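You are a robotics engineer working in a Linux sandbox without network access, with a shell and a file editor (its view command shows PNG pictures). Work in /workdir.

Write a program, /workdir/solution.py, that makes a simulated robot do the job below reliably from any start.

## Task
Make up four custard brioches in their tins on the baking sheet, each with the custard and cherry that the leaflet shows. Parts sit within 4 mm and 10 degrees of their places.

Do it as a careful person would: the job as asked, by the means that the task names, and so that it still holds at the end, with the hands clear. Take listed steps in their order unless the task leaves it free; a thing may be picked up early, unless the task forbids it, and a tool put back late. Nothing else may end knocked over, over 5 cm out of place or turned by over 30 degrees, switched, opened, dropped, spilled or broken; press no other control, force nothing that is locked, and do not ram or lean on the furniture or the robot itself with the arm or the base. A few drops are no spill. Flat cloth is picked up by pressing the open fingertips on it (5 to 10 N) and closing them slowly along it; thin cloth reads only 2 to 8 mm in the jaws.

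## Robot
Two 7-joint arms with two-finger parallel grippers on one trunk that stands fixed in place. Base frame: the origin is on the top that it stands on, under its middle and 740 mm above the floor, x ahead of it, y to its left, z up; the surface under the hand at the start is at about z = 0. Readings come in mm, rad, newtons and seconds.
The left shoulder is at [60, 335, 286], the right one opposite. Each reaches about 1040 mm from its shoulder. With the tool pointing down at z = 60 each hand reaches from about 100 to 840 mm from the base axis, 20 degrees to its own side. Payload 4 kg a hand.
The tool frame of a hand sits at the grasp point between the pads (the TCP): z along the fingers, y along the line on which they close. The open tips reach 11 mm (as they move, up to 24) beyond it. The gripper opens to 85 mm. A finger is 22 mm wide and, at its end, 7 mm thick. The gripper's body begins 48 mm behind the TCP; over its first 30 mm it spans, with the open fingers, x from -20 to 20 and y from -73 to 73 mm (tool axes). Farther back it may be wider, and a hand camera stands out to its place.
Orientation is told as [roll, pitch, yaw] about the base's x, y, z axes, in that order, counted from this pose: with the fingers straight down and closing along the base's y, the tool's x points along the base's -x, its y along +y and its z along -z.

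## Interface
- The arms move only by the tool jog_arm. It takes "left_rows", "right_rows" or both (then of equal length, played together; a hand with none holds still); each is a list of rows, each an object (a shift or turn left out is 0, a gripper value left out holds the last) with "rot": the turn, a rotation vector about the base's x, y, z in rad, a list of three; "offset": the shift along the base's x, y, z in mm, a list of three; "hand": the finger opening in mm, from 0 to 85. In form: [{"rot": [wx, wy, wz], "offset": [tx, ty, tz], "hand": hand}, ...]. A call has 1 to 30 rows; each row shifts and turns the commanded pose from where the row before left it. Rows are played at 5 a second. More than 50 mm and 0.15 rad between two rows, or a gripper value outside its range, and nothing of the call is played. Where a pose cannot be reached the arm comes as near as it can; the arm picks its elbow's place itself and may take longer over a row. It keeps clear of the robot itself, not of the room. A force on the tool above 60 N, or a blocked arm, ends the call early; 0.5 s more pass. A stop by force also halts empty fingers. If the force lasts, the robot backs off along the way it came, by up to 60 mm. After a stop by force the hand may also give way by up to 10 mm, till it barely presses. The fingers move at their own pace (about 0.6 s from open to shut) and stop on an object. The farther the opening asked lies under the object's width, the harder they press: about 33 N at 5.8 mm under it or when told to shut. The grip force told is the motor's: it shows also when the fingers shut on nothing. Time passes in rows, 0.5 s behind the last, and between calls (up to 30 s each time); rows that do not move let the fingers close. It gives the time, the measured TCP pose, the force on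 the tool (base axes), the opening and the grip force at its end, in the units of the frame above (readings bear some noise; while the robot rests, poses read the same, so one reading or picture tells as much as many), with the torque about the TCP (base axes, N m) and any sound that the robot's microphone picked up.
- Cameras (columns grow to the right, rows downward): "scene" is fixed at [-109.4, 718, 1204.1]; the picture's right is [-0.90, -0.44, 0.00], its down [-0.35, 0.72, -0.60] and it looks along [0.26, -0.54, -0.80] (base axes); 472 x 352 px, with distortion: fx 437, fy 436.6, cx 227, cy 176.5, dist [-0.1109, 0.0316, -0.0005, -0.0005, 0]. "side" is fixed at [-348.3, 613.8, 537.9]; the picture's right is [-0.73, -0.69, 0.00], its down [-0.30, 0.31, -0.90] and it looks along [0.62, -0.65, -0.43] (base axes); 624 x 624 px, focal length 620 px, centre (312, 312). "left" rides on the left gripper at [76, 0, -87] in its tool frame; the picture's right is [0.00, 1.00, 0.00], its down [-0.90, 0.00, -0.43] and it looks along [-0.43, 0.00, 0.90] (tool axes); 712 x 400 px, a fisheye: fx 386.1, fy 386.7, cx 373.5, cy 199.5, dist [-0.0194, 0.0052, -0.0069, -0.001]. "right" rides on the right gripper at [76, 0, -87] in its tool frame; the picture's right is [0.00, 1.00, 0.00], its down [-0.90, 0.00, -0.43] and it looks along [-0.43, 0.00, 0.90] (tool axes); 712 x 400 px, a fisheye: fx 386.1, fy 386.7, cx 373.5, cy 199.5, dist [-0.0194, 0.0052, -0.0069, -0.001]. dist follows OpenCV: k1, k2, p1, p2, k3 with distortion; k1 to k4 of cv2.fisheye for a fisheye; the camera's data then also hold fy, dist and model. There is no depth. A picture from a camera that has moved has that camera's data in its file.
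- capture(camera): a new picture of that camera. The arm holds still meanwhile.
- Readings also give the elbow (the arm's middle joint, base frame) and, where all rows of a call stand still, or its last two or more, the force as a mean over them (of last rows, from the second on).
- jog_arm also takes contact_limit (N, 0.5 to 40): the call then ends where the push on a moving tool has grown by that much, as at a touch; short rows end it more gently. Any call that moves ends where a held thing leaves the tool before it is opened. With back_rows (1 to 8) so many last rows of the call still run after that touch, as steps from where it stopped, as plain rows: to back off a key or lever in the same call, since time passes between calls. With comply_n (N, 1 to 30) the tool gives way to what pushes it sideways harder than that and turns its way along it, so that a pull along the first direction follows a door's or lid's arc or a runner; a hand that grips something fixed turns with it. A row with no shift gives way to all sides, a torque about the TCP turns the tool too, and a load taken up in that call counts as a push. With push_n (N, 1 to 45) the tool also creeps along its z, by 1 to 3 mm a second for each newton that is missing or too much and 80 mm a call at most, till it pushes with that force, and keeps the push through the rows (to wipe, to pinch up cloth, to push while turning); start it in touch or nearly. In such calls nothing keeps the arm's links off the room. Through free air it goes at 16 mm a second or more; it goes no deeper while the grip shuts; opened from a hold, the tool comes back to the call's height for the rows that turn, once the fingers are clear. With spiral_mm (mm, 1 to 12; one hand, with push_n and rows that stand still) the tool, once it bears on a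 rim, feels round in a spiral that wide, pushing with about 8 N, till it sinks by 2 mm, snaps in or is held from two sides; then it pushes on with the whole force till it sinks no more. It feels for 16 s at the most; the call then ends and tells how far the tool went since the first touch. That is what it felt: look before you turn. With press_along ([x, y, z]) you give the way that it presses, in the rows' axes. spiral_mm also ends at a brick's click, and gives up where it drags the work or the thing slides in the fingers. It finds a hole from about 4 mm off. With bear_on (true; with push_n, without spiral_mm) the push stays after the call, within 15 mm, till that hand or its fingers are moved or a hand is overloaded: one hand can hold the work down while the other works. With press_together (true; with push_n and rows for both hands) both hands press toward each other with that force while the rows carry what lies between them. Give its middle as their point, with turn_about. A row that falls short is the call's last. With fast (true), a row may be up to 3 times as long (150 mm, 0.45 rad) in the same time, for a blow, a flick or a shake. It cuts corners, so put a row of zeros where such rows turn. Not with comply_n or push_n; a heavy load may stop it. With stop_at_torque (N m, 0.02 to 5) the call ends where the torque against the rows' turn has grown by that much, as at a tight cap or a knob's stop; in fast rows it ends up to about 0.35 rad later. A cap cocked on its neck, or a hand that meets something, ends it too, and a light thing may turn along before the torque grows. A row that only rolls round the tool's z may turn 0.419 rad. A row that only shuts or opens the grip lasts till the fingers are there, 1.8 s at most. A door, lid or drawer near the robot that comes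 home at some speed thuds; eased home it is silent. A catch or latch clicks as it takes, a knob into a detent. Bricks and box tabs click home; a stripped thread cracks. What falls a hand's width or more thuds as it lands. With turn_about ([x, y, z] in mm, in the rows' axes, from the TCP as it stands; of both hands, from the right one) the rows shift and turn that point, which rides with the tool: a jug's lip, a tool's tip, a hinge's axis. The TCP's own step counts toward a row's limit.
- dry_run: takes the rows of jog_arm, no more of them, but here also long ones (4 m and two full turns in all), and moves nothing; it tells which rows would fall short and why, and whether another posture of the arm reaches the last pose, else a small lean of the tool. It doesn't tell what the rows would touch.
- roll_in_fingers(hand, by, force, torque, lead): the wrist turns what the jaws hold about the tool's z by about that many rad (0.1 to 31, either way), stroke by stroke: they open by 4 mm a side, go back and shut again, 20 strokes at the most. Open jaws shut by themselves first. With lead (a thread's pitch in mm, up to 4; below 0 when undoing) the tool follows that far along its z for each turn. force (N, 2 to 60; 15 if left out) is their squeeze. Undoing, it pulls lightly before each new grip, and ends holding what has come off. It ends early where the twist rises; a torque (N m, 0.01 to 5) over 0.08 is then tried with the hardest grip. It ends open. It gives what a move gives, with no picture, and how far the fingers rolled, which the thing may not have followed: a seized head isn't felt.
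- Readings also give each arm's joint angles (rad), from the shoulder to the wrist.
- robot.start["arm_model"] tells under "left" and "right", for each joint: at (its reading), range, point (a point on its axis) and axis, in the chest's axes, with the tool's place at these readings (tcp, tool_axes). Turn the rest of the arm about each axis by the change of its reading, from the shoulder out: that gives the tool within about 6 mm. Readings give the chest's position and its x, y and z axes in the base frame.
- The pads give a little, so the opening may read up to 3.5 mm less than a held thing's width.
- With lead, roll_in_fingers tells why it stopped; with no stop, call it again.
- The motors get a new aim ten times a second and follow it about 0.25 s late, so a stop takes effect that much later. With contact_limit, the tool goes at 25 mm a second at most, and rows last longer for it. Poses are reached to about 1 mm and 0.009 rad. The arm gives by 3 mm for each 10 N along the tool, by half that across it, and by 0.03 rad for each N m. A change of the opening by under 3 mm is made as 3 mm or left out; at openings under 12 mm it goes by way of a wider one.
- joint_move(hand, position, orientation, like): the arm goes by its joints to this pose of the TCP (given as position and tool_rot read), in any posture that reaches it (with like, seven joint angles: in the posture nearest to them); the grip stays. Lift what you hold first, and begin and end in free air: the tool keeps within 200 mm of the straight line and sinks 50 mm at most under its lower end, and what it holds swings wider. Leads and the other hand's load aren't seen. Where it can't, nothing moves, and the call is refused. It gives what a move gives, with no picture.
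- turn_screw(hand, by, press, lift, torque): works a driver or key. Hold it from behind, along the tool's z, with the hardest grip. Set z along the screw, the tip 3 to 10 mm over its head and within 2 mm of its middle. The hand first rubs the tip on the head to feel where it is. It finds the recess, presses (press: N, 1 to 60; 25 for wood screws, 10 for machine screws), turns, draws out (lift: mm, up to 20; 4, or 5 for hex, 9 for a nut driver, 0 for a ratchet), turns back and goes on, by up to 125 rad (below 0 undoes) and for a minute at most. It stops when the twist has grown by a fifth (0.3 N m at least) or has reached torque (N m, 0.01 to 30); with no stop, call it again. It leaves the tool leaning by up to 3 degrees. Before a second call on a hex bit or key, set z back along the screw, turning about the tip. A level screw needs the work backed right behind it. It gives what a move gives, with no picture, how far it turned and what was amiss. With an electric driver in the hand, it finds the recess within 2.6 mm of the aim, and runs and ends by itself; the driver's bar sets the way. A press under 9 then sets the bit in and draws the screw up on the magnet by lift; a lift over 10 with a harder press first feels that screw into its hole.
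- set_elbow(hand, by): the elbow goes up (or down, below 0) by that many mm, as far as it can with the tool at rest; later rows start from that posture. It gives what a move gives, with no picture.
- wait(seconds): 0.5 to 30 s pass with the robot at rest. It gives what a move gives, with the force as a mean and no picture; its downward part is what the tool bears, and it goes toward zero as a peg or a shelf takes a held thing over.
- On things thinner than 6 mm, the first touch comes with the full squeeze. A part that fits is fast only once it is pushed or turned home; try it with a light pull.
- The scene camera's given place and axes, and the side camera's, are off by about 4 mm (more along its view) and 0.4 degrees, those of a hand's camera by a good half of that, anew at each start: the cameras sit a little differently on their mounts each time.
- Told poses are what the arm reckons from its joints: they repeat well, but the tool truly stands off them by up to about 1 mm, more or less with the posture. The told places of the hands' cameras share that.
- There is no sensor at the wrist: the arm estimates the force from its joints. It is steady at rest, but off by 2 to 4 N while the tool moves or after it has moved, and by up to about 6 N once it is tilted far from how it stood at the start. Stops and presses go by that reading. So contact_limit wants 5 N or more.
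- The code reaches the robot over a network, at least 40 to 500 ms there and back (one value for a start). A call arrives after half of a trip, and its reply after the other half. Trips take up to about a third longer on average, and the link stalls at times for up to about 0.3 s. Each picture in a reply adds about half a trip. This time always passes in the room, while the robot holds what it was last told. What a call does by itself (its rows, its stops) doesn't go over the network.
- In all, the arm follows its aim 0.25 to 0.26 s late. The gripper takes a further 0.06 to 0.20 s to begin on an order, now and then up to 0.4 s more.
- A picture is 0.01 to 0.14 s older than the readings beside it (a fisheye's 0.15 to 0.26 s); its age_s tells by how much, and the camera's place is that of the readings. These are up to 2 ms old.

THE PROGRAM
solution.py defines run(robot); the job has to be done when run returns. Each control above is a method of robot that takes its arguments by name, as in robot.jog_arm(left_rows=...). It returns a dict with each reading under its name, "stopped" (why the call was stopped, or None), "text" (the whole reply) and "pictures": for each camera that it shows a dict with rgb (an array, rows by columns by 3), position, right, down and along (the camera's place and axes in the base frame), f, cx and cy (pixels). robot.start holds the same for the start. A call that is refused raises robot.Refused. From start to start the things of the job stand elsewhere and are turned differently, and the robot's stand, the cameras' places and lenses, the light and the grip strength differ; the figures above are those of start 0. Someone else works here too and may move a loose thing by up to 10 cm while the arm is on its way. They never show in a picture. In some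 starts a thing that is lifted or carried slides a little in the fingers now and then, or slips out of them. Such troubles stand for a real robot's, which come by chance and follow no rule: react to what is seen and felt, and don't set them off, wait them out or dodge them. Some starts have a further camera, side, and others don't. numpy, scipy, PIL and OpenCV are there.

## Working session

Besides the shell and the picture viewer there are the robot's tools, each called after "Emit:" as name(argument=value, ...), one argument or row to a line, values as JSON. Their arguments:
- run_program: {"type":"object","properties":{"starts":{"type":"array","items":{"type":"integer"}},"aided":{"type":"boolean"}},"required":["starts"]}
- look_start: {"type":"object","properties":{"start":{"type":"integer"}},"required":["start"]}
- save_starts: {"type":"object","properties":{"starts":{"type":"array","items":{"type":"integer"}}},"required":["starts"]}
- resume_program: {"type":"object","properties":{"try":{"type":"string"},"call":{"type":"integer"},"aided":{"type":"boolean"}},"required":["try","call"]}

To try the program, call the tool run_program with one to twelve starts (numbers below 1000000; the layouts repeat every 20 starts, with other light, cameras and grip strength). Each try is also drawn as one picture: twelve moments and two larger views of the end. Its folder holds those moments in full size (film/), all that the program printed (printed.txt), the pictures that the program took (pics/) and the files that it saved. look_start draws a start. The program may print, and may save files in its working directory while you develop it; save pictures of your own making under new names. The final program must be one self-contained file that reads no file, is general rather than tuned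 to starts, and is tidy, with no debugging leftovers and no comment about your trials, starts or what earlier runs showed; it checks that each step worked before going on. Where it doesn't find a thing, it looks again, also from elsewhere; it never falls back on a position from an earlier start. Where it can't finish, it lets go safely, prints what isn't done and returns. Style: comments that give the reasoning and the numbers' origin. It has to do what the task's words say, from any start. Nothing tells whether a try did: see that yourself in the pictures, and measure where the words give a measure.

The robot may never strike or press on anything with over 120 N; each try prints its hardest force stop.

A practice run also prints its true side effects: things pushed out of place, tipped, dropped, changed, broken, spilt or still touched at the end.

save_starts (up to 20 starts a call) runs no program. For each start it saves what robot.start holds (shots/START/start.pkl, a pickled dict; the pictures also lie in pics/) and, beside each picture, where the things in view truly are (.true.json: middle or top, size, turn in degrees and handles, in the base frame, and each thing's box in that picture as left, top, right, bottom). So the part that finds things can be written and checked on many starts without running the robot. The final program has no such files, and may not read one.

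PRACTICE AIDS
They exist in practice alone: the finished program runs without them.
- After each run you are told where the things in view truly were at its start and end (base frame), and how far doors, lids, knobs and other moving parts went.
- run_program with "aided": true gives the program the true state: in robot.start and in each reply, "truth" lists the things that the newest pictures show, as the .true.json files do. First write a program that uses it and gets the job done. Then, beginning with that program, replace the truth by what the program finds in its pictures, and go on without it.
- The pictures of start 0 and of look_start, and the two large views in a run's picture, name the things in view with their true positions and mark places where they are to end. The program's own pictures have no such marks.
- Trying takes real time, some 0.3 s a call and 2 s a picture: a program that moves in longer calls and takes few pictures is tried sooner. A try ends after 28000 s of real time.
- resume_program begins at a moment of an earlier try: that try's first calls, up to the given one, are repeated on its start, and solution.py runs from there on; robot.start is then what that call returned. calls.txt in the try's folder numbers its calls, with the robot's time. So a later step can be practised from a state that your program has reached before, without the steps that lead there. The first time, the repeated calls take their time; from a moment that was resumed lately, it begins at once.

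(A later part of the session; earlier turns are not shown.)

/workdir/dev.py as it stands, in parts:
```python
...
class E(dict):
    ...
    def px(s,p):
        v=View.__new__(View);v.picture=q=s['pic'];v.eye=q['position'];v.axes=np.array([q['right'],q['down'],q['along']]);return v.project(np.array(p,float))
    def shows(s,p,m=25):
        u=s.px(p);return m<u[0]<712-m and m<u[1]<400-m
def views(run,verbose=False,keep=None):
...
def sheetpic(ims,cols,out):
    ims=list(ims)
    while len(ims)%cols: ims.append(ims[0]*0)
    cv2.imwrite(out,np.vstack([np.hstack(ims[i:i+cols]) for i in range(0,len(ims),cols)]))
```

```bash
cd /workdir && cat dev.py bench.py ed.py held.py; cat tab.txt | head -80; ls runs
```

```text
import ds,glob,cv2,numpy as np,pickle,time
src=''.join(open(f).read() for f in sorted(glob.glob('/workdir/src/[a-w]_*.py')))
import os
if not os.path.exists('/workdir/lib.py') or open('/workdir/lib.py').read()!=src: open('/workdir/lib.py','w').write(src)
from lib import *
def tool(e):
    h=e['cam'];r=e['r'];return np.array(r[h+'_position']),Rotation.from_euler('xyz',r[h+'_tool_rot']).as_matrix()@DOWN_AXES,r[h+'_grip_width']
class E(dict):
    """log entry; e['v'] builds the View on demand (not cached), e.eye/e.px(p) are cheap"""
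    def __missing__(s,k):
        if k=='v': return View(dict(s['pic'],rgb=cv2.imread(s['file'])[...,::-1].copy()),*tool(s),s['lens'])
        raise KeyError(k)
    @property
    def eye(s): return s['pic']['position']
    def px(s,p):
        v=View.__new__(View);v.picture=q=s['pic'];v.eye=q['position'];v.axes=np.array([q['right'],q['down'],q['along']]);return v.project(np.array(p,float))
    def shows(s,p,m=25):
        u=s.px(p);return m<u[0]<712-m and m<u[1]<400-m
def views(run,verbose=False,keep=None):
    L=[E(e) for e in ds.load(run,False) if e['cam'] in('left','right')]
    f=run+'/lens.pkl'
    try: M={h:Lens(*m) for h,m in pickle.load(open('/tmp/lens_'+run.split('/')[-1],'rb')).items()}
    except Exception:
        for e in L: e['lens']=Lens(np.zeros(6),np.zeros(2))
        M={h:calibrate([e['v'] for e in [e for e in L if e['cam']==h and tool(e)[2]>60][:6]]) for h in ('left','right')}
        pickle.dump({h:(m.mount,m.cast) for h,m in M.items()},open('/tmp/lens_'+run.split('/')[-1],'wb'))
    if verbose: print(run[-7:],{h:((m.mount*[1,1,1,1e3,1e3,1e3]).round(1),m.cast.round(2)) for h,m in M.items()})
    for e in L: e['lens']=M[e['cam']]
    return [e for e in L if keep is None or keep(e)]
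def draw(v,edges,im=None,S=1,col=(0,255,0)):
    if im is None: im=cv2.resize(v.picture['rgb'][...,::-1],None,fx=S,fy=S,interpolation=cv2.INTER_CUBIC)
    for u in v.project(edges): cv2.circle(im,tuple(((u+0.5)*S).astype(int)),1,col,-1)
    return im
def sheetpic(ims,cols,out):
    ims=list(ims)
    while len(ims)%cols: ims.append(ims[0]*0)
    cv2.imwrite(out,np.vstack([np.hstack(ims[i:i+cols]) for i in range(0,len(ims),cols)]))
# single close view fits on true parts (loose + seated top) and on empty places
from dev import *
import sys,collections
from multiprocessing import Pool
def colour_of(n): return next(c for c in KINDS if c in n.split())
def scene_of(e):
    T=e['truth'];sc=Scene();sh=[t for t in T if 'sheet' in t['name']]
    c=np.array([*sh[0]['centre'][:2],0.]) if sh else np.array([5000,0,0.])
    sc.sheet=Slab(c,wrap(4*np.radians(sh[0]['yaw']))/4 if sh else 0,np.full(2,110.)); sc.board=Slab(np.zeros(3),0,np.array([1,1.]))
    for t in T:
        if 'sheet' not in t['name']:
            p=Part(colour_of(t['name']),np.array(t['centre'],float),UP); p.t=t
            if abs(p.centre[2]-12-p.kind.half)<1: p.centre[2]=12+p.kind.half
            if abs(p.centre[2]-16.5-p.kind.seated)<1.2: p.centre[2]=16.5+p.kind.seated
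            sc.loose.append(p)
    return sc
def one(run):
    rng=np.random.default_rng(0);R=[]
    L=views(run,keep=lambda e:e['tag']!='survey' and e['truth'])
    for e in L[::max(1,len(L)//70)]:
        sc=scene_of(e);v=e['v']
        for p in sc.loose:
            seated=abs(p.centre[2]-16.5-p.kind.seated)<.1
            if (p.t['tilt']>3 and p.kind is not CHERRY) or not(seated or abs(p.centre[2]-12-p.kind.half)<.1) or not sc.in_plain_view(p,v): continue
            if any(q is not p and np.linalg.norm((q.centre-p.centre)[:2])<8 and q.centre[2]>p.centre[2] for q in sc.loose): continue
            g=p.moved(p.centre+[*rng.uniform(-2,2,2),0],UP)
            f=sc.fit(g,[v],upright(p.centre[2]),(5,4,3,2,1.5,1.5),[p])
            R.append((p.colour+('*' if seated else ''),f.score,np.linalg.norm((f.centre-p.centre)[:2]),run[-3:],e['n'],p.centre))
        for c in KINDS:
            g=Part(c,v.eye+v.ray((rng.uniform(100,600),rng.uniform(40,250)))*170,UP);g.centre[2]=12+g.kind.half
            if all(np.linalg.norm((q.centre-g.centre)[:2])>55 for q in sc.loose) and sc.in_plain_view(g,v):
                R.append(('no '+c,sc.fit(g,[v],upright(g.centre[2]),(5,4,3,2,1.5,1.5)).score,0,run[-3:],e['n'],g.centre))
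    return R
if __name__=='__main__':
    R=sum(Pool(2).map(one,sum((sorted(glob.glob('runs/'+a+'*')) for a in sys.argv[1:]),[])),[])
    pickle.dump(R,open('/tmp/bench.pkl','wb'))
    for c in sorted({r[0] for r in R}):
        s=np.array([r[1:3] for r in R if r[0]==c])
        if c[:2]=='no': print(c,len(s),np.percentile(s[:,0],(90,100)).round(2),end='; ')
        else: print('%-11s n%3d score'%(c,len(s)),np.percentile(s[:,0],(0,5,25,50)).round(2),'err',np.percentile(s[:,1],(50,90,100)).round(1))
import glob
def sub(a,b):
    "replace the one occurrence of a in src/[a-w]_*.py, x_trace, x_log"
    F=[f for f in sorted(glob.glob('/workdir/src/[a-w]_*.py'))+['/workdir/src/x_trace.py','/workdir/src/x_log.py'] if a in open(f).read()]
    assert len(F)==1 and open(F[0]).read().count(a)==1,(F,a)
    s=open(F[0]).read(); open(F[0],'w').write(s.replace(a,b))
def between(a,b,new):
    "replace from the start of a up to the start of b"
    F=[f for f in sorted(glob.glob('/workdir/src/[a-w]_*.py'))+['/workdir/src/x_trace.py'] if a in open(f).read()]
    assert len(F)==1 and open(F[0]).read().count(a)==1,(F,a)
    s=open(F[0]).read(); i=s.index(a); j=s.index(b,i) if b else len(s); open(F[0],'w').write(s[:i]+new+s[j:])
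# in-hand sightings vs truth, tool frame
from bench import *
def one(run):
    rng=np.random.default_rng(0);R=[]
    for e in views(run,keep=lambda e:e['tag'] in('close_on','leave','set_down') and e['truth'] and tool(e)[2]<58):
        at,ax,w=tool(e);sc=scene_of(e)
        c=[p for p in sc.loose if np.linalg.norm(p.centre-at-ax[:,2]*22)<12 and abs(w-p.kind.squeeze)<5 and p.t['tilt']<4]
        if not c: continue
        p=c[0];p.centre=np.array(p.t['centre'],float);sc.loose.remove(p);sc.held=p;v=e['v']
        g=p.moved(p.centre+rng.uniform(-1,1,3),UP)
        out=[]
        for pri in (near(g,4,0.25),near(g,abs(ax)@[3,0.7,3] if 0 else 2,0.1),HELD(g,ax)):
            f=sc.fit(g,[v],pri,(7,5,4,3,2,1.5,1.5,1),[p]); out.append([*((f.centre-p.centre)@ax),*((f.axis-UP)@ax)[:2]*57,f.score])
        R.append((p.colour,e['tag'],run[-3:],e['n'],np.array(out)))
    return R
def HELD(g,ax):
    def pri(c,a):
        back=np.cross(a[:,2],g.axis)
        return [keep_shift(e,(g.centre-c)@e,s) for e,s in zip(ax.T,(4,4,4))]+[keep_turn(e,back@e,s) for e,s in zip(ax.T,(0.03,0.1,0.03))]
    return pri
if __name__=='__main__':
    R=sum(Pool(2).map(one,sum((sorted(glob.glob('runs/'+a+'*')) for a in sys.argv[1:]),[])),[])
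    pickle.dump(R,open('/tmp/held.pkl','wb'))
    np.set_printoptions(precision=1,suppress=True,linewidth=200)
    for c in KINDS:
        for tag in ('close_on','leave'):
            A=np.array([r[4] for r in R if r[0]==c and r[1]==tag])
            if len(A): print('%-9s %-8s n%2d'%(c,tag,len(A)),*['\n      mean %s sd %s max %s s%.2f'%(A[:,k,:5].mean(0),A[:,k,:5].std(0),abs(A[:,k,:5]).max(0),A[:,k,5].min()) for k in (0,2)])
== start 0 ['scene', 'right', 'left', 'side'] [443.2, 122.1, 326.3] [458.5, -292.4, 325.4] [0.0, -0.0, 285.7] 16
    black fluted tin [385.0, 245.0, 25.0] [58.0, 58.0, 25.0] 153.0 0 [12.0, 37.0]
    black fluted tin [505.0, 180.0, 25.0] [58.0, 58.0, 25.0] -53.0 0 [12.0, 37.0]
    green candied cherry [240.0, -280.0, 21.0] [19.0, 19.0, 17.0] -90.0 0 [12.0, 29.0]
    hollowed dough ball [185.0, 147.0, 32.0] [49.0, 49.0, 40.0] 7.0 0 [12.0, 52.0]
    hollowed dough ball [276.0, -401.0, 32.0] [49.0, 49.0, 40.0] -122.0 0 [12.0, 52.0]
    hollowed dough ball [461.0, -552.0, 32.0] [49.0, 49.0, 40.0] 157.0 0 [12.0, 52.0]
    hollowed dough ball [476.0, 275.0, 32.0] [49.0, 49.0, 40.0] -15.0 0 [12.0, 52.0]
    red candied cherry [240.0, -345.0, 21.0] [19.0, 19.0, 17.0] -90.0 0 [12.0, 29.0]
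    red candied cherry [300.0, -280.0, 21.0] [19.0, 19.0, 17.0] -90.0 0 [12.0, 29.0]
    ringed baking sheet [345.0, -100.0, 19.0] [220.0, 220.0, 13.0] -90.0 0 [12.0, 25.0]
    set chocolate custard [348.0, -417.0, 23.0] [26.0, 26.0, 22.0] -135.0 0 [12.0, 34.0]
    set chocolate custard [368.0, -354.0, 23.0] [26.0, 26.0, 22.0] 28.0 0 [12.0, 34.0]
    set vanilla custard [465.0, -245.0, 23.0] [26.0, 26.0, 22.0] -80.0 0 [12.0, 34.0]
    set vanilla custard [470.0, -344.0, 23.0] [26.0, 26.0, 22.0] -46.0 0 [12.0, 34.0]
    silver fluted tin [165.0, 40.0, 19.0] [58.0, 58.0, 25.0] -173.0 26 [-7.0, 44.0]
    silver fluted tin [270.0, 357.0, 25.0] [58.0, 58.0, 25.0] -177.0 0 [12.0, 37.0]
== start 1 ['scene', 'right', 'left', 'side'] [445.0, 114.6, 282.5] [498.1, -380.5, 250.5] [-0.1, -0.1, 285.7] 16
    black fluted tin [201.0, 327.0, 25.0] [58.0, 58.0, 25.0] -89.0 0 [12.0, 37.0]
    black fluted tin [522.0, 236.0, 20.0] [58.0, 58.0, 25.0] -38.0 65 [-17.0, 58.0]
    green candied cherry [223.0, -272.0, 21.0] [19.0, 19.0, 17.0] -91.0 0 [12.0, 29.0]
    hollowed dough ball [312.0, -472.0, 32.0] [49.0, 49.0, 40.0] 37.0 0 [12.0, 52.0]
    hollowed dough ball [317.0, 307.0, 32.0] [49.0, 49.0, 40.0] -109.0 0 [12.0, 52.0]
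    hollowed dough ball [474.0, 155.0, 32.0] [49.0, 49.0, 40.0] 97.0 0 [12.0, 52.0]
    hollowed dough ball [484.0, -435.0, 32.0] [49.0, 49.0, 40.0] 56.0 0 [12.0, 52.0]
    red candied cherry [222.0, -337.0, 21.0] [19.0, 19.0, 17.0] -91.0 0 [12.0, 29.0]
    red candied cherry [283.0, -273.0, 21.0] [19.0, 19.0, 17.0] -91.0 0 [12.0, 29.0]
    ringed baking sheet [331.0, -94.0, 19.0] [220.0, 220.0, 13.0] -91.0 0 [12.0, 25.0]
    set chocolate custard [287.0, -584.0, 13.0] [26.0, 26.0, 22.0] -175.0 90 [-3.0, 29.0]
    set chocolate custard [361.0, -341.0, 23.0] [26.0, 26.0, 22.0] -114.0 0 [12.0, 34.0]
    set vanilla custard [235.0, -408.0, 23.0] [26.0, 26.0, 22.0] -110.0 0 [12.0, 34.0]
    set vanilla custard [488.0, -65.0, 23.0] [26.0, 26.0, 22.0] -7.0 0 [12.0, 34.0]
    silver fluted tin [176.0, 214.0, 25.0] [58.0, 58.0, 25.0] 11.0 0 [12.0, 37.0]
    silver fluted tin [419.0, 353.0, 25.0] [58.0, 58.0, 25.0] -58.0 0 [12.0, 37.0]
== start 2 ['scene', 'right', 'left', 'side'] [539.7, 64.0, 345.5] [441.3, -401.2, 251.3] [0.1, -0.1, 285.6] 16
    black fluted tin [237.0, 85.0, 25.0] [58.0, 58.0, 25.0] -62.0 0 [12.0, 37.0]
    black fluted tin [397.0, 275.0, 25.0] [58.0, 58.0, 25.0] 139.0 0 [12.0, 37.0]
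    green candied cherry [240.0, -280.0, 21.0] [19.0, 19.0, 17.0] -90.0 0 [12.0, 29.0]
    hollowed dough ball [220.0, -494.0, 32.0] [49.0, 49.0, 40.0] -79.0 0 [12.0, 52.0]
    hollowed dough ball [303.0, -547.0, 32.0] [49.0, 49.0, 40.0] -106.0 0 [12.0, 52.0]
    hollowed dough ball [366.0, 386.0, 22.0] [49.0, 49.0, 40.0] 118.0 62 [-14.0, 58.0]
    hollowed dough ball [498.0, 194.0, 32.0] [49.0, 49.0, 40.0] -5.0 0 [12.0, 52.0]
    red candied cherry [240.0, -345.0, 21.0] [19.0, 19.0, 17.0] -90.0 0 [12.0, 29.0]
    red candied cherry [300.0, -280.0, 21.0] [19.0, 19.0, 17.0] -90.0 0 [12.0, 29.0]
    ringed baking sheet [345.0, -100.0, 19.0] [220.0, 220.0, 13.0] -90.0 0 [12.0, 25.0]
    set chocolate custard [183.0, -305.0, 23.0] [26.0, 26.0, 22.0] 46.0 0 [12.0, 34.0]
    set chocolate custard [372.0, -331.0, 23.0] [26.0, 26.0, 22.0] -130.0 0 [12.0, 34.0]
    set vanilla custard [490.0, -73.0, 23.0] [26.0, 26.0, 22.0] -18.0 0 [12.0, 34.0]
    set vanilla custard [509.0, -375.0, 23.0] [26.0, 26.0, 22.0] 72.0 0 [12.0, 34.0]
    silver fluted tin [167.0, -39.0, 19.0] [58.0, 58.0, 25.0] 109.0 28 [-10.0, 48.0]
    silver fluted tin [249.0, 268.0, 25.0] [58.0, 58.0, 25.0] -27.0 0 [12.0, 37.0]
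== start 3 ['scene', 'right', 'left', 'side'] [388.8, 245.2, 296.0] [443.4, -121.2, 315.5] [-0.1, -0.0, 285.7] 16
    black fluted tin [324.0, 257.0, 25.0] [58.0, 58.0, 25.0] 96.0 0 [12.0, 37.0]
    black fluted tin [460.0, 407.0, 25.0] [58.0, 58.0, 25.0] -52.0 0 [12.0, 37.0]
    green candied cherry [240.0, -80.0, 21.0] [19.0, 19.0, 17.0] -90.0 0 [12.0, 29.0]
    hollowed dough ball [207.0, 261.0, 32.0] [49.0, 49.0, 40.0] 137.0 0 [12.0, 52.0]
    hollowed dough ball [324.0, 424.0, 32.0] [49.0, 49.0, 40.0] 101.0 0 [12.0, 52.0]
    hollowed dough ball [452.0, -310.0, 32.0] [49.0, 49.0, 40.0] 25.0 0 [12.0, 52.0]
    hollowed dough ball [465.0, -147.0, 32.0] [49.0, 49.0, 40.0] -8.0 0 [12.0, 52.0]
    red candied cherry [240.0, -145.0, 21.0] [19.0, 19.0, 17.0] -90.0 0 [12.0, 29.0]
    red candied cherry [300.0, -80.0, 21.0] [19.0, 19.0, 17.0] -90.0 0 [12.0, 29.0]
    ringed baking sheet [345.0, 100.0, 19.0] [220.0, 220.0, 13.0] -90.0 0 [12.0, 25.0]
    set chocolate custard [249.0, -220.0, 23.0] [26.0, 26.0, 22.0] 114.0 0 [12.0, 34.0]
    set chocolate custard [454.0, -211.0, 23.0] [26.0, 26.0, 22.0] 105.0 0 [12.0, 34.0]
    set vanilla custard [367.0, -193.0, 23.0] [26.0, 26.0, 22.0] 2.0 0 [12.0, 34.0]
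    set vanilla custard [493.0, 51.0, 23.0] [26.0, 26.0, 22.0] -129.0 0 [12.0, 34.0]
    silver fluted tin [167.0, 114.0, 19.0] [58.0, 58.0, 25.0] -17.0 29 [-9.0, 47.0]
    silver fluted tin [297.0, 540.0, 25.0] [58.0, 58.0, 25.0] 170.0 0 [12.0, 37.0]
== start 4 ['scene', 'right', 'left', 'side'] [439.5, 132.9, 310.5] [404.0, -221.6, 286.6] [0.1, 0.0, 285.9] 16
    black fluted tin [185.0, 201.0, 25.0] [58.0, 58.0, 25.0] -108.0 0 [12.0, 37.0]
    black fluted tin [450.0, 355.0, 25.0] [58.0, 58.0, 25.0] 65.0 0 [12.0, 37.0]
    green candied cherry [213.0, -251.0, 21.0] [19.0, 19.0, 17.0] -89.0 0 [12.0, 29.0]
    hollowed dough ball [199.0, 308.0, 32.0] [49.0, 49.0, 40.0] 55.0 0 [12.0, 52.0]
    hollowed dough ball [275.0, 365.0, 32.0] [49.0, 49.0, 40.0] -74.0 0 [12.0, 52.0]
    hollowed dough ball [379.0, -370.0, 32.0] [49.0, 49.0, 40.0] 89.0 0 [12.0, 52.0]
    hollowed dough ball [470.0, -464.0, 32.0] [49.0, 49.0, 40.0] 39.0 0 [12.0, 52.0]
    red candied cherry [215.0, -316.0, 21.0] [19.0, 19.0, 17.0] -89.0 0 [12.0, 29.0]
    red candied cherry [273.0, -250.0, 21.0] [19.0, 19.0, 17.0] -89.0 0 [12.0, 29.0]
    ringed baking sheet [314.0, -69.0, 19.0] [220.0, 220.0, 13.0] -89.0 0 [12.0, 25.0]
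    set chocolate custard [170.0, -262.0, 23.0] [26.0, 26.0, 22.0] 125.0 0 [12.0, 34.0]
002_start4
003_start4
004_start4
005_start10
006_start21
006_start26
006_start28
006_start31
006_start33
006_start36
007_start100
007_start101
007_start102
007_start103
007_start104
007_start105
007_start107
007_start109
007_start114
007_start115
007_start117
007_start118
008_start200
008_start201
008_start202
008_start205
009_start200
009_start201
009_start202
009_start205
010_start200
010_start201
010_start205
011_start201
011_start205
012_start200
012_start201
012_start205
013_start200
013_start205
014_start200
014_start201
014_start205
014_start220
015_start240
015_start260
015_start280
015_start300
015_start320
015_start340
016_start240
016_start280
016_start300
016_start340
017_start240
017_start280
017_start340
018_start201
018_start202
018_start203
018_start204
018_start205
018_start240
019_start406
019_start407
019_start408
019_start409
019_start410
019_start411
019_start412
019_start413
019_start414
019_start415
019_start416
019_start417
```

```bash
cd /workdir && awk '/^== start/{s=$3} /^    /{n=NF; if ($(n-2)!=0) print s, $0}' tab.txt; cat ds.py
```

```text
0     silver fluted tin [165.0, 40.0, 19.0] [58.0, 58.0, 25.0] -173.0 26 [-7.0, 44.0]
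1     black fluted tin [522.0, 236.0, 20.0] [58.0, 58.0, 25.0] -38.0 65 [-17.0, 58.0]
1     set chocolate custard [287.0, -584.0, 13.0] [26.0, 26.0, 22.0] -175.0 90 [-3.0, 29.0]
2     hollowed dough ball [366.0, 386.0, 22.0] [49.0, 49.0, 40.0] 118.0 62 [-14.0, 58.0]
2     silver fluted tin [167.0, -39.0, 19.0] [58.0, 58.0, 25.0] 109.0 28 [-10.0, 48.0]
3     silver fluted tin [167.0, 114.0, 19.0] [58.0, 58.0, 25.0] -17.0 29 [-9.0, 47.0]
4     set chocolate custard [288.0, -562.0, 13.0] [26.0, 26.0, 22.0] -167.0 90 [-1.0, 27.0]
4     silver fluted tin [484.0, 199.0, 20.0] [58.0, 58.0, 25.0] 85.0 33 [-9.0, 48.0]
6     black fluted tin [402.0, 280.0, 20.0] [58.0, 58.0, 25.0] -9.0 65 [-17.0, 58.0]
6     set chocolate custard [163.0, -326.0, 13.0] [26.0, 26.0, 22.0] -90.0 90 [-3.0, 29.0]
7     black fluted tin [168.0, -164.0, 19.0] [58.0, 58.0, 25.0] -18.0 32 [-10.0, 49.0]
8     black fluted tin [154.0, -19.0, 21.0] [58.0, 58.0, 25.0] -37.0 64 [-16.0, 58.0]
8     hollowed dough ball [339.0, -636.0, 22.0] [49.0, 49.0, 40.0] -176.0 62 [-14.0, 57.0]
9     black fluted tin [163.0, 102.0, 18.0] [58.0, 58.0, 25.0] -166.0 24 [-7.0, 44.0]
9     silver fluted tin [281.0, 424.0, 19.0] [58.0, 58.0, 25.0] -97.0 27 [-7.0, 44.0]
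11     black fluted tin [164.0, 4.0, 18.0] [58.0, 58.0, 25.0] 93.0 24 [-5.0, 42.0]
11     hollowed dough ball [158.0, -344.0, 22.0] [49.0, 49.0, 40.0] 117.0 61 [-18.0, 62.0]
11     silver fluted tin [159.0, -150.0, 20.0] [58.0, 58.0, 25.0] 71.0 65 [-22.0, 63.0]
11     silver fluted tin [364.0, 324.0, 19.0] [58.0, 58.0, 25.0] 90.0 27 [-6.0, 43.0]
13     hollowed dough ball [150.0, -289.0, 22.0] [49.0, 49.0, 40.0] -146.0 62 [-14.0, 57.0]
13     hollowed dough ball [406.0, -591.0, 22.0] [49.0, 49.0, 40.0] -58.0 64 [-14.0, 57.0]
13     hollowed dough ball [447.0, 391.0, 22.0] [49.0, 49.0, 40.0] 4.0 62 [-14.0, 57.0]
13     set chocolate custard [165.0, -367.0, 13.0] [26.0, 26.0, 22.0] 96.0 90 [-3.0, 29.0]
14     hollowed dough ball [158.0, -227.0, 22.0] [49.0, 49.0, 40.0] 36.0 62 [-14.0, 57.0]
14     set chocolate custard [149.0, 24.0, 13.0] [26.0, 26.0, 22.0] -90.0 90 [-3.0, 29.0]
15     hollowed dough ball [259.0, -486.0, 22.0] [49.0, 49.0, 40.0] 55.0 63 [-14.0, 57.0]
15     hollowed dough ball [528.0, 311.0, 21.0] [49.0, 49.0, 40.0] -99.0 65 [-15.0, 56.0]
15     silver fluted tin [392.0, 478.0, 19.0] [58.0, 58.0, 25.0] 118.0 26 [-9.0, 47.0]
16     hollowed dough ball [511.0, 329.0, 21.0] [49.0, 49.0, 40.0] -149.0 65 [-15.0, 56.0]
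16     set chocolate custard [384.0, -501.0, 11.0] [26.0, 26.0, 22.0] -66.0 180 [0.0, 22.0]
17     black fluted tin [515.0, 193.0, 20.0] [58.0, 58.0, 25.0] 149.0 65 [-17.0, 58.0]
18     set chocolate custard [351.0, -441.0, 13.0] [26.0, 26.0, 22.0] -3.0 90 [-3.0, 29.0]
18     silver fluted tin [480.0, 369.0, 21.0] [58.0, 58.0, 25.0] -89.0 64 [-17.0, 58.0]
19     black fluted tin [519.0, 231.0, 20.0] [58.0, 58.0, 25.0] 34.0 65 [-17.0, 58.0]
import pickle,glob,cv2,numpy as np
def load(run,rgb=True):
    L=pickle.load(open(run+'/log.pkl','rb'))
    F=sorted((f for f in glob.glob(run+'/pics/*.png') if '/000_' not in f),key=lambda f:int(f.split('/')[-1].split('_')[0]))
    assert len(L)==len(F),(len(L),len(F))
    for e,f in zip(L,F):
        e['file']=f
        if rgb: e['pic']['rgb']=cv2.imread(f)[...,::-1].copy()
    return L
```

```bash
cd /workdir && grep -n "custard" runs/019_start406/log.txt | cut -c1-260 | head -70
```

```text
12:      vanilla custard@[388.7, -518.8, 23.0] t0 az-68 s0.89
13:      vanilla custard@[492.0, -333.6, 23.0] t0 az-163 s0.90
14:      chocolate custard@[502.7, -470.9, 23.0] t0 az-29 s0.80
15:      chocolate custard@[163.3, -325.8, 12.5] t88 az177 s0.76
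128:  refresh -> vanilla custard@[388.4, -518.4, 23.0] t0 az-147 s0.92 [true err [0.4, 0.6, 0.0] tilt 0]; vanilla custard@[491.3, -333.7, 23.0] t0 az12 s0.92 [true err [0.3, 0.3, 0.0] tilt 0]; chocolate custard@[502.7, -470.9, 23.0] t0 az-29 s0.80 [true err [0
136:  refresh -> vanilla custard@[388.4, -518.4, 23.0] t0 az-147 s0.92 [true err [0.4, 0.6, 0.0] tilt 0]; vanilla custard@[491.3, -333.7, 23.0] t0 az12 s0.92 [true err [0.3, 0.3, 0.0] tilt 0]; chocolate custard@[163.3, -325.8, 12.5] t88 az177 s0.76 [true err [
193: #434 t609 take vanilla custard@[491.3, -333.7, 23.0] t0 az12 s0.92 vanilla custard@[296.5, -148.7, 58.0] t0 az0 s0.00 True
195:   refresh -> vanilla custard@[491.0, -333.1, 23.0] t0 az-153 s0.89 [true err [0.0, 0.9, 0.0] tilt 0] lacking {}
196:   dimple -> vanilla custard 1.18
197:  #442 t625 close_on vanilla custard@[491.0, -333.1, 23.0] t0 az-153 s0.89 right [491.03, -333.1, 47.25, -0.52, 0.0] o51 c0.3
208:   check_top -> True vanilla custard n1 off [-1.1, -0.1] s0.77 tilt 0.7 s0.78 [true err [-0.6, 0.6, 0.0] tilt 0]
210: #468 t658 take vanilla custard@[388.4, -518.4, 23.0] t0 az-147 s0.92 vanilla custard@[397.4, -249.4, 58.0] t0 az0 s0.00 True
211:   refresh -> vanilla custard@[388.4, -517.5, 23.0] t0 az162 s0.89 [true err [0.4, 1.5, 0.0] tilt 0] lacking {}
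212:   dimple -> vanilla custard 1.28
213:  #474 t666 close_on vanilla custard@[388.4, -517.5, 23.0] t0 az162 s0.89 right [388.38, -517.49, 47.25, -0.52, 0.0] o51 c0.3
224:   check_top -> True vanilla custard n1 off [0.1, 0.9] s0.83 tilt 1.2 s0.84 [true err [-0.0, 1.0, 0.0] tilt 0]
226: #504 t704 take chocolate custard@[502.7, -470.9, 23.0] t0 az-29 s0.80 chocolate custard@[394.9, -148.9, 58.0] t0 az0 s0.00 True
227:   refresh -> chocolate custard@[502.3, -469.6, 23.0] t0 az-145 s0.67 [true err [0.3, 1.4, 0.0] tilt 0] lacking {}
228:   dimple -> chocolate custard 1.35
229:  #510 t712 close_on chocolate custard@[502.3, -469.6, 23.0] t0 az-145 s0.67 right [502.25, -469.57, 47.25, -0.52, 0.0] o51 c0.3
241:   check_top -> True chocolate custard n1 off [0.1, 1.3] s0.68 tilt 1.7 s0.68 [true err [-0.8, 1.1, -0.0] tilt 0]
243: #540 t751 take chocolate custard@[163.3, -325.8, 12.5] t88 az177 s0.76 chocolate custard@[294.7, -248.8, 58.0] t0 az0 s0.00 True
244:  #540 t751 examine chocolate custard@[163.3, -325.8, 12.5] t88 az177 s0.76
245:    refresh -> chocolate custard@[163.6, -325.2, 12.6] t90 az179 s0.84 [true err [0.6, 0.8, -0.4] tilt 90] lacking {}
246:   examine -> chocolate custard@[163.6, -325.2, 12.7] t90 az179 s0.84 [true err [0.6, 0.8, -0.3] tilt 90]
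248:   refresh -> chocolate custard@[163.2, -324.6, 12.8] t91 az-179 s0.89 [true err [0.2, 1.4, -0.2] tilt 90] lacking {}
249:  #558 t777 close_on chocolate custard@[163.2, -324.6, 12.8] t91 az-179 s0.89 left [168.04, -324.63, 30.97, 0.0, 0.45] o51 c13.7
259: #584 t814 take chocolate custard@[235.2, -4.3, 24.7] t90 az-179 s0.89 chocolate custard@[294.7, -248.8, 58.0] t0 az0 s0.00 True
260:  #584 t814 examine chocolate custard@[235.2, -4.3, 24.7] t90 az-179 s0.89
261:    refresh -> chocolate custard@[235.9, -3.8, 24.7] t90 az179 s0.68 [true err [-0.1, 1.2, -0.3] tilt 90] lacking {}
262:   examine -> chocolate custard@[236.2, -3.8, 24.6] t89 az0 s0.68 [true err [0.2, 1.2, -0.4] tilt 90]
263:   refresh -> chocolate custard@[235.5, -4.2, 24.6] t89 az1 s0.51 [true err [-0.5, 0.8, -0.4] tilt 90] lacking {}
264:  #599 t828 close_on chocolate custard@[235.5, -4.2, 24.6] t89 az1 s0.51 left [253.34, -3.82, 39.48, 0.02, 0.75] o51 c5.1
276: #630 t871 take chocolate custard@[295.2, -4.0, 23.0] t0 az0 s0.51 chocolate custard@[294.7, -248.8, 58.0] t0 az0 s0.00 True
277:   refresh -> chocolate custard@[291.4, -4.5, 23.0] t0 az-157 s0.55 [true err [1.4, 0.5, -0.0] tilt 180] lacking {}
278:   dimple -> chocolate custard 0.96
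279:  #633 t874 examine chocolate custard@[291.4, -4.5, 23.0] t179 az22 s0.55
280:    refresh -> chocolate custard@[290.3, -3.8, 23.0] t179 az-9 s0.51 [true err [0.3, 1.2, -0.0] tilt 180] lacking {}
281:    dimple -> chocolate custard 0.94
282:    dimple -> chocolate custard 0.94
283:    dimple -> chocolate custard 1.03
284:   examine -> chocolate custard@[291.0, -4.2, 23.0] t179 az-42 s0.50 [true err [1.0, 0.8, 0.0] tilt 180]
285:  !! SETBACK there is no way to grip the chocolate custard
289:   check_top -> True vanilla custard n3 off [1.7, -0.6] s0.79 tilt 1.9 s0.79 [true err [0.2, 0.5, -0.0] tilt 0]
290:   check_top -> True vanilla custard n3 off [0.3, 0.3] s0.76 tilt 2.6 s0.80 [true err [0.9, 0.6, -0.0] tilt 0]
291:   check_top -> True chocolate custard n3 off [0.7, 0.1] s0.48 tilt 4.4 s0.51 [true err [0.2, 0.3, -0.0] tilt 0]
295: #653 t894 take chocolate custard@[291.0, -4.2, 23.0] t179 az-42 s0.50 chocolate custard@[295.6, -248.9, 58.0] t0 az0 s0.00 True
296:  #653 t894 examine chocolate custard@[291.0, -4.2, 23.0] t179 az-42 s0.50
297:    refresh -> chocolate custard@[290.2, -5.1, 23.0] t179 az77 s0.51 [true err [0.2, -0.1, 0.0] tilt 180] lacking {}
298:    dimple -> chocolate custard 0.97
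299:    dimple -> chocolate custard 1.02
300:    dimple -> chocolate custard 1.00
301:   examine -> chocolate custard@[290.2, -4.4, 23.0] t179 az120 s0.52 [true err [0.2, 0.6, 0.0] tilt 180]
302:  !! SETBACK there is no way to grip the chocolate custard
304:  refresh -> chocolate custard@[290.7, -5.3, 23.0] t179 az172 s0.51 [true err [0.7, -0.3, 0.0] tilt 180] lacking {}
306: #672 t915 take chocolate custard@[290.7, -5.3, 23.0] t179 az172 s0.51 chocolate custard@[295.6, -248.9, 58.0] t0 az0 s0.00 True
307:  #672 t915 examine chocolate custard@[290.7, -5.3, 23.0] t179 az172 s0.51
308:    refresh -> chocolate custard@[290.5, -5.0, 23.0] t179 az118 s0.52 [true err [0.5, -0.0, -0.0] tilt 180] lacking {}
309:    dimple -> chocolate custard 1.03
310:    dimple -> chocolate custard 1.01
311:    dimple -> chocolate custard 1.03
312:   examine -> chocolate custard@[290.2, -4.4, 23.0] t179 az174 s0.50 [true err [0.2, 0.6, 0.0] tilt 180]
313:  !! SETBACK there is no way to grip the chocolate custard
315:  refresh -> chocolate custard@[290.2, -5.1, 23.0] t179 az121 s0.55 [true err [0.2, -0.1, 0.0] tilt 180] lacking {}
317: #691 t934 take chocolate custard@[290.2, -5.1, 23.0] t179 az121 s0.55 chocolate custard@[295.6, -248.9, 58.0] t0 az0 s0.00 True
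318:  #691 t934 examine chocolate custard@[290.2, -5.1, 23.0] t179 az121 s0.55
319:    refresh -> chocolate custard@[290.3, -5.1, 23.0] t179 az101 s0.51 [true err [0.3, -0.1, -0.0] tilt 180] lacking {}
320:    dimple -> chocolate custard 1.02
321:    dimple -> chocolate custard 1.02
322:    dimple -> chocolate custard 1.01
```

```bash
cd /workdir && cat > crops.py <<'EOF'
# crops of tipped custards from close views
from dev import *
import sys
ims=[]
for run in sys.argv[2:]:
    run='runs/'+run
    L=views(run,keep=lambda e:e['tag']!='survey' and e['truth'])
    cnt=0
    for e in L:
        for t in e['truth']:
            if 'custard' in t['name'] and eval(sys.argv[1]) and e.shows(t['centre'],40) and np.linalg.norm(e.eye-t['centre'])<230 and cnt<12:
                u=e.px(t['centre']);d=np.linalg.norm(e.eye-t['centre']);h=int(24*386/d)
                im=cv2.imread(e['file']);M=np.array([[h/100,0,u[0]-h],[0,h/100,u[1]-h]])
                c=cv2.warpAffine(im,M,(200,200),flags=cv2.INTER_CUBIC|cv2.WARP_INVERSE_MAP)[::-1,::-1].copy()
                c=np.clip(c*1.5,0,255).astype(np.uint8)
                cv2.putText(c,'%s #%d t%d d%d'%(run[-3:],e['n'],t['tilt'],d),(2,12),0,0.45,(255,255,255),1);ims.append(c);cnt+=1
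sheetpic(ims[:48],8,'m0.png')
EOF
python3 crops.py "60<t['tilt']<120" 019_start406 019_start413 019_start414 018_start201 018_start204
```

```text
(no output)
```

View /workdir/m0.png

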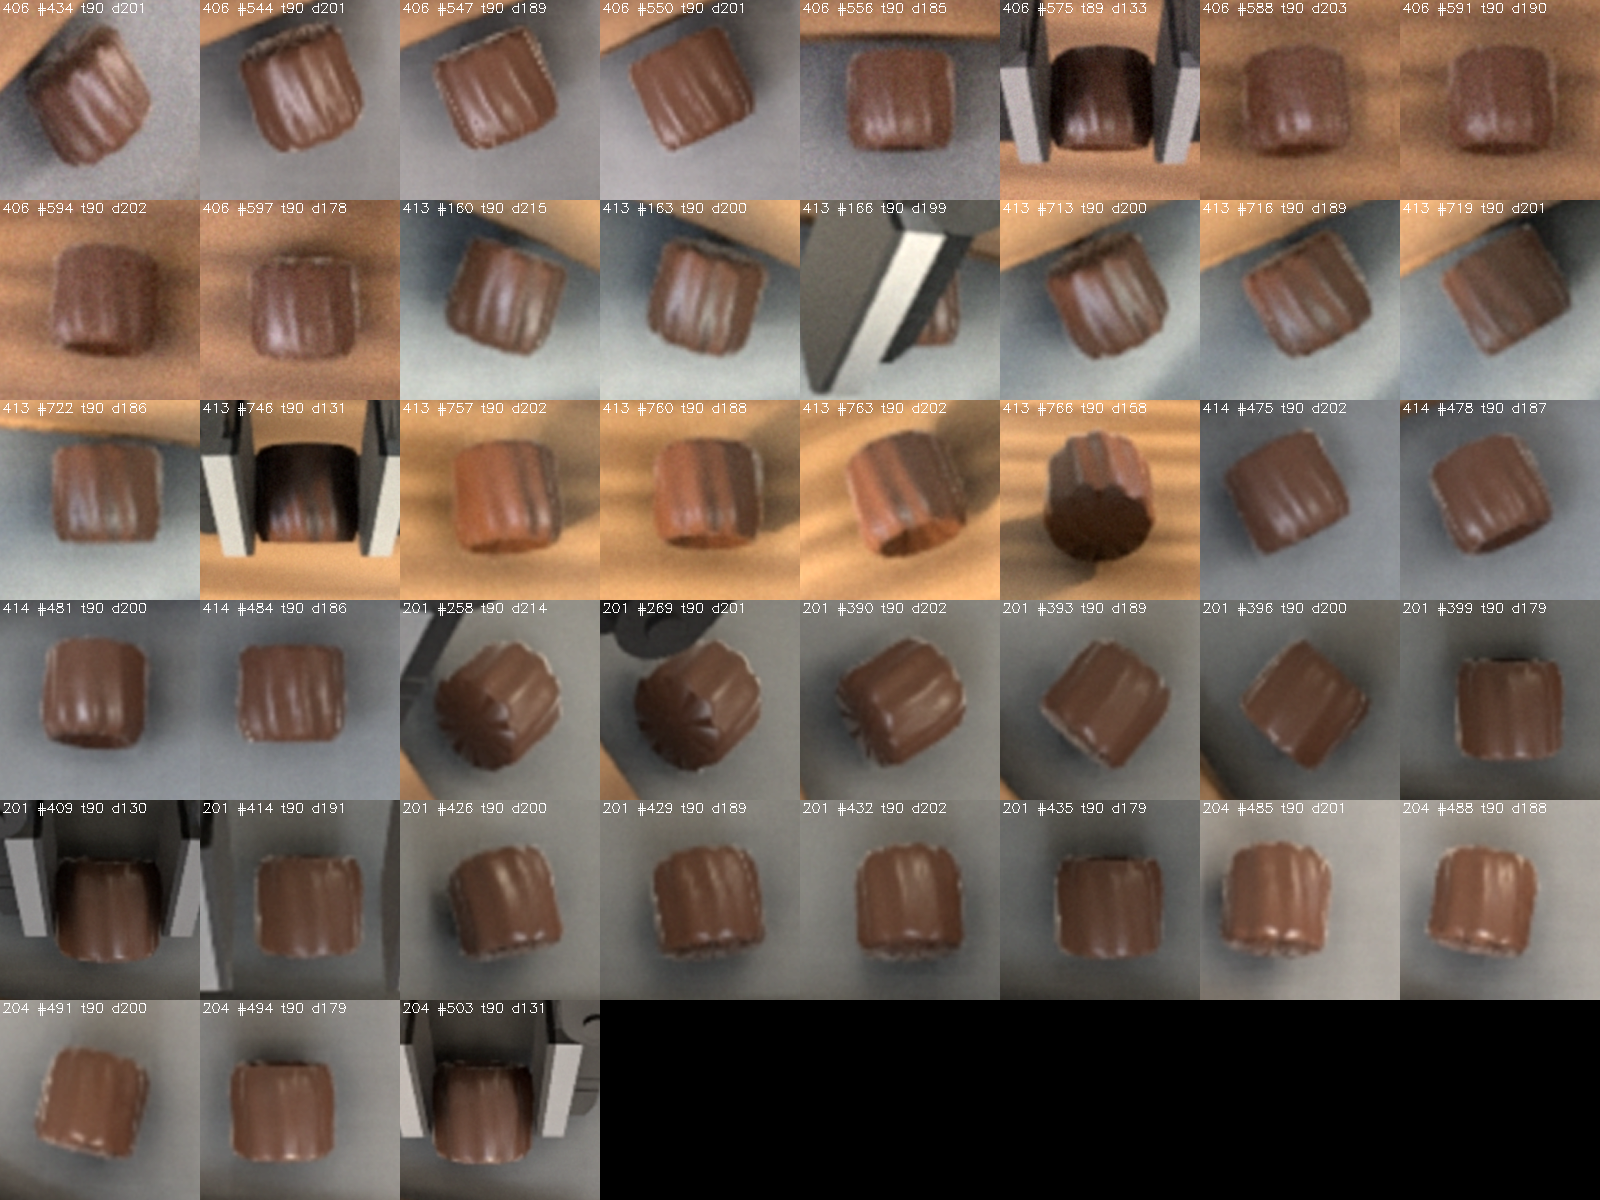

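```bash
cd /workdir && sed -i 's/cnt<12/cnt<int(os.environ.get("N",12))/' crops.py && N=8 python3 crops.py "t['tilt']>150" 019_start406 019_start413 019_start414 019_start416 && cp m0.png m1.png && N=4 python3 crops.py "t['tilt']<5 and 'choc' in t['name'] and np.linalg.norm(e.eye-t['centre'])<200" 019_start4{06,07,08,09,10,11,12,13,14,15,16,17}
```

```text
(no output)
```

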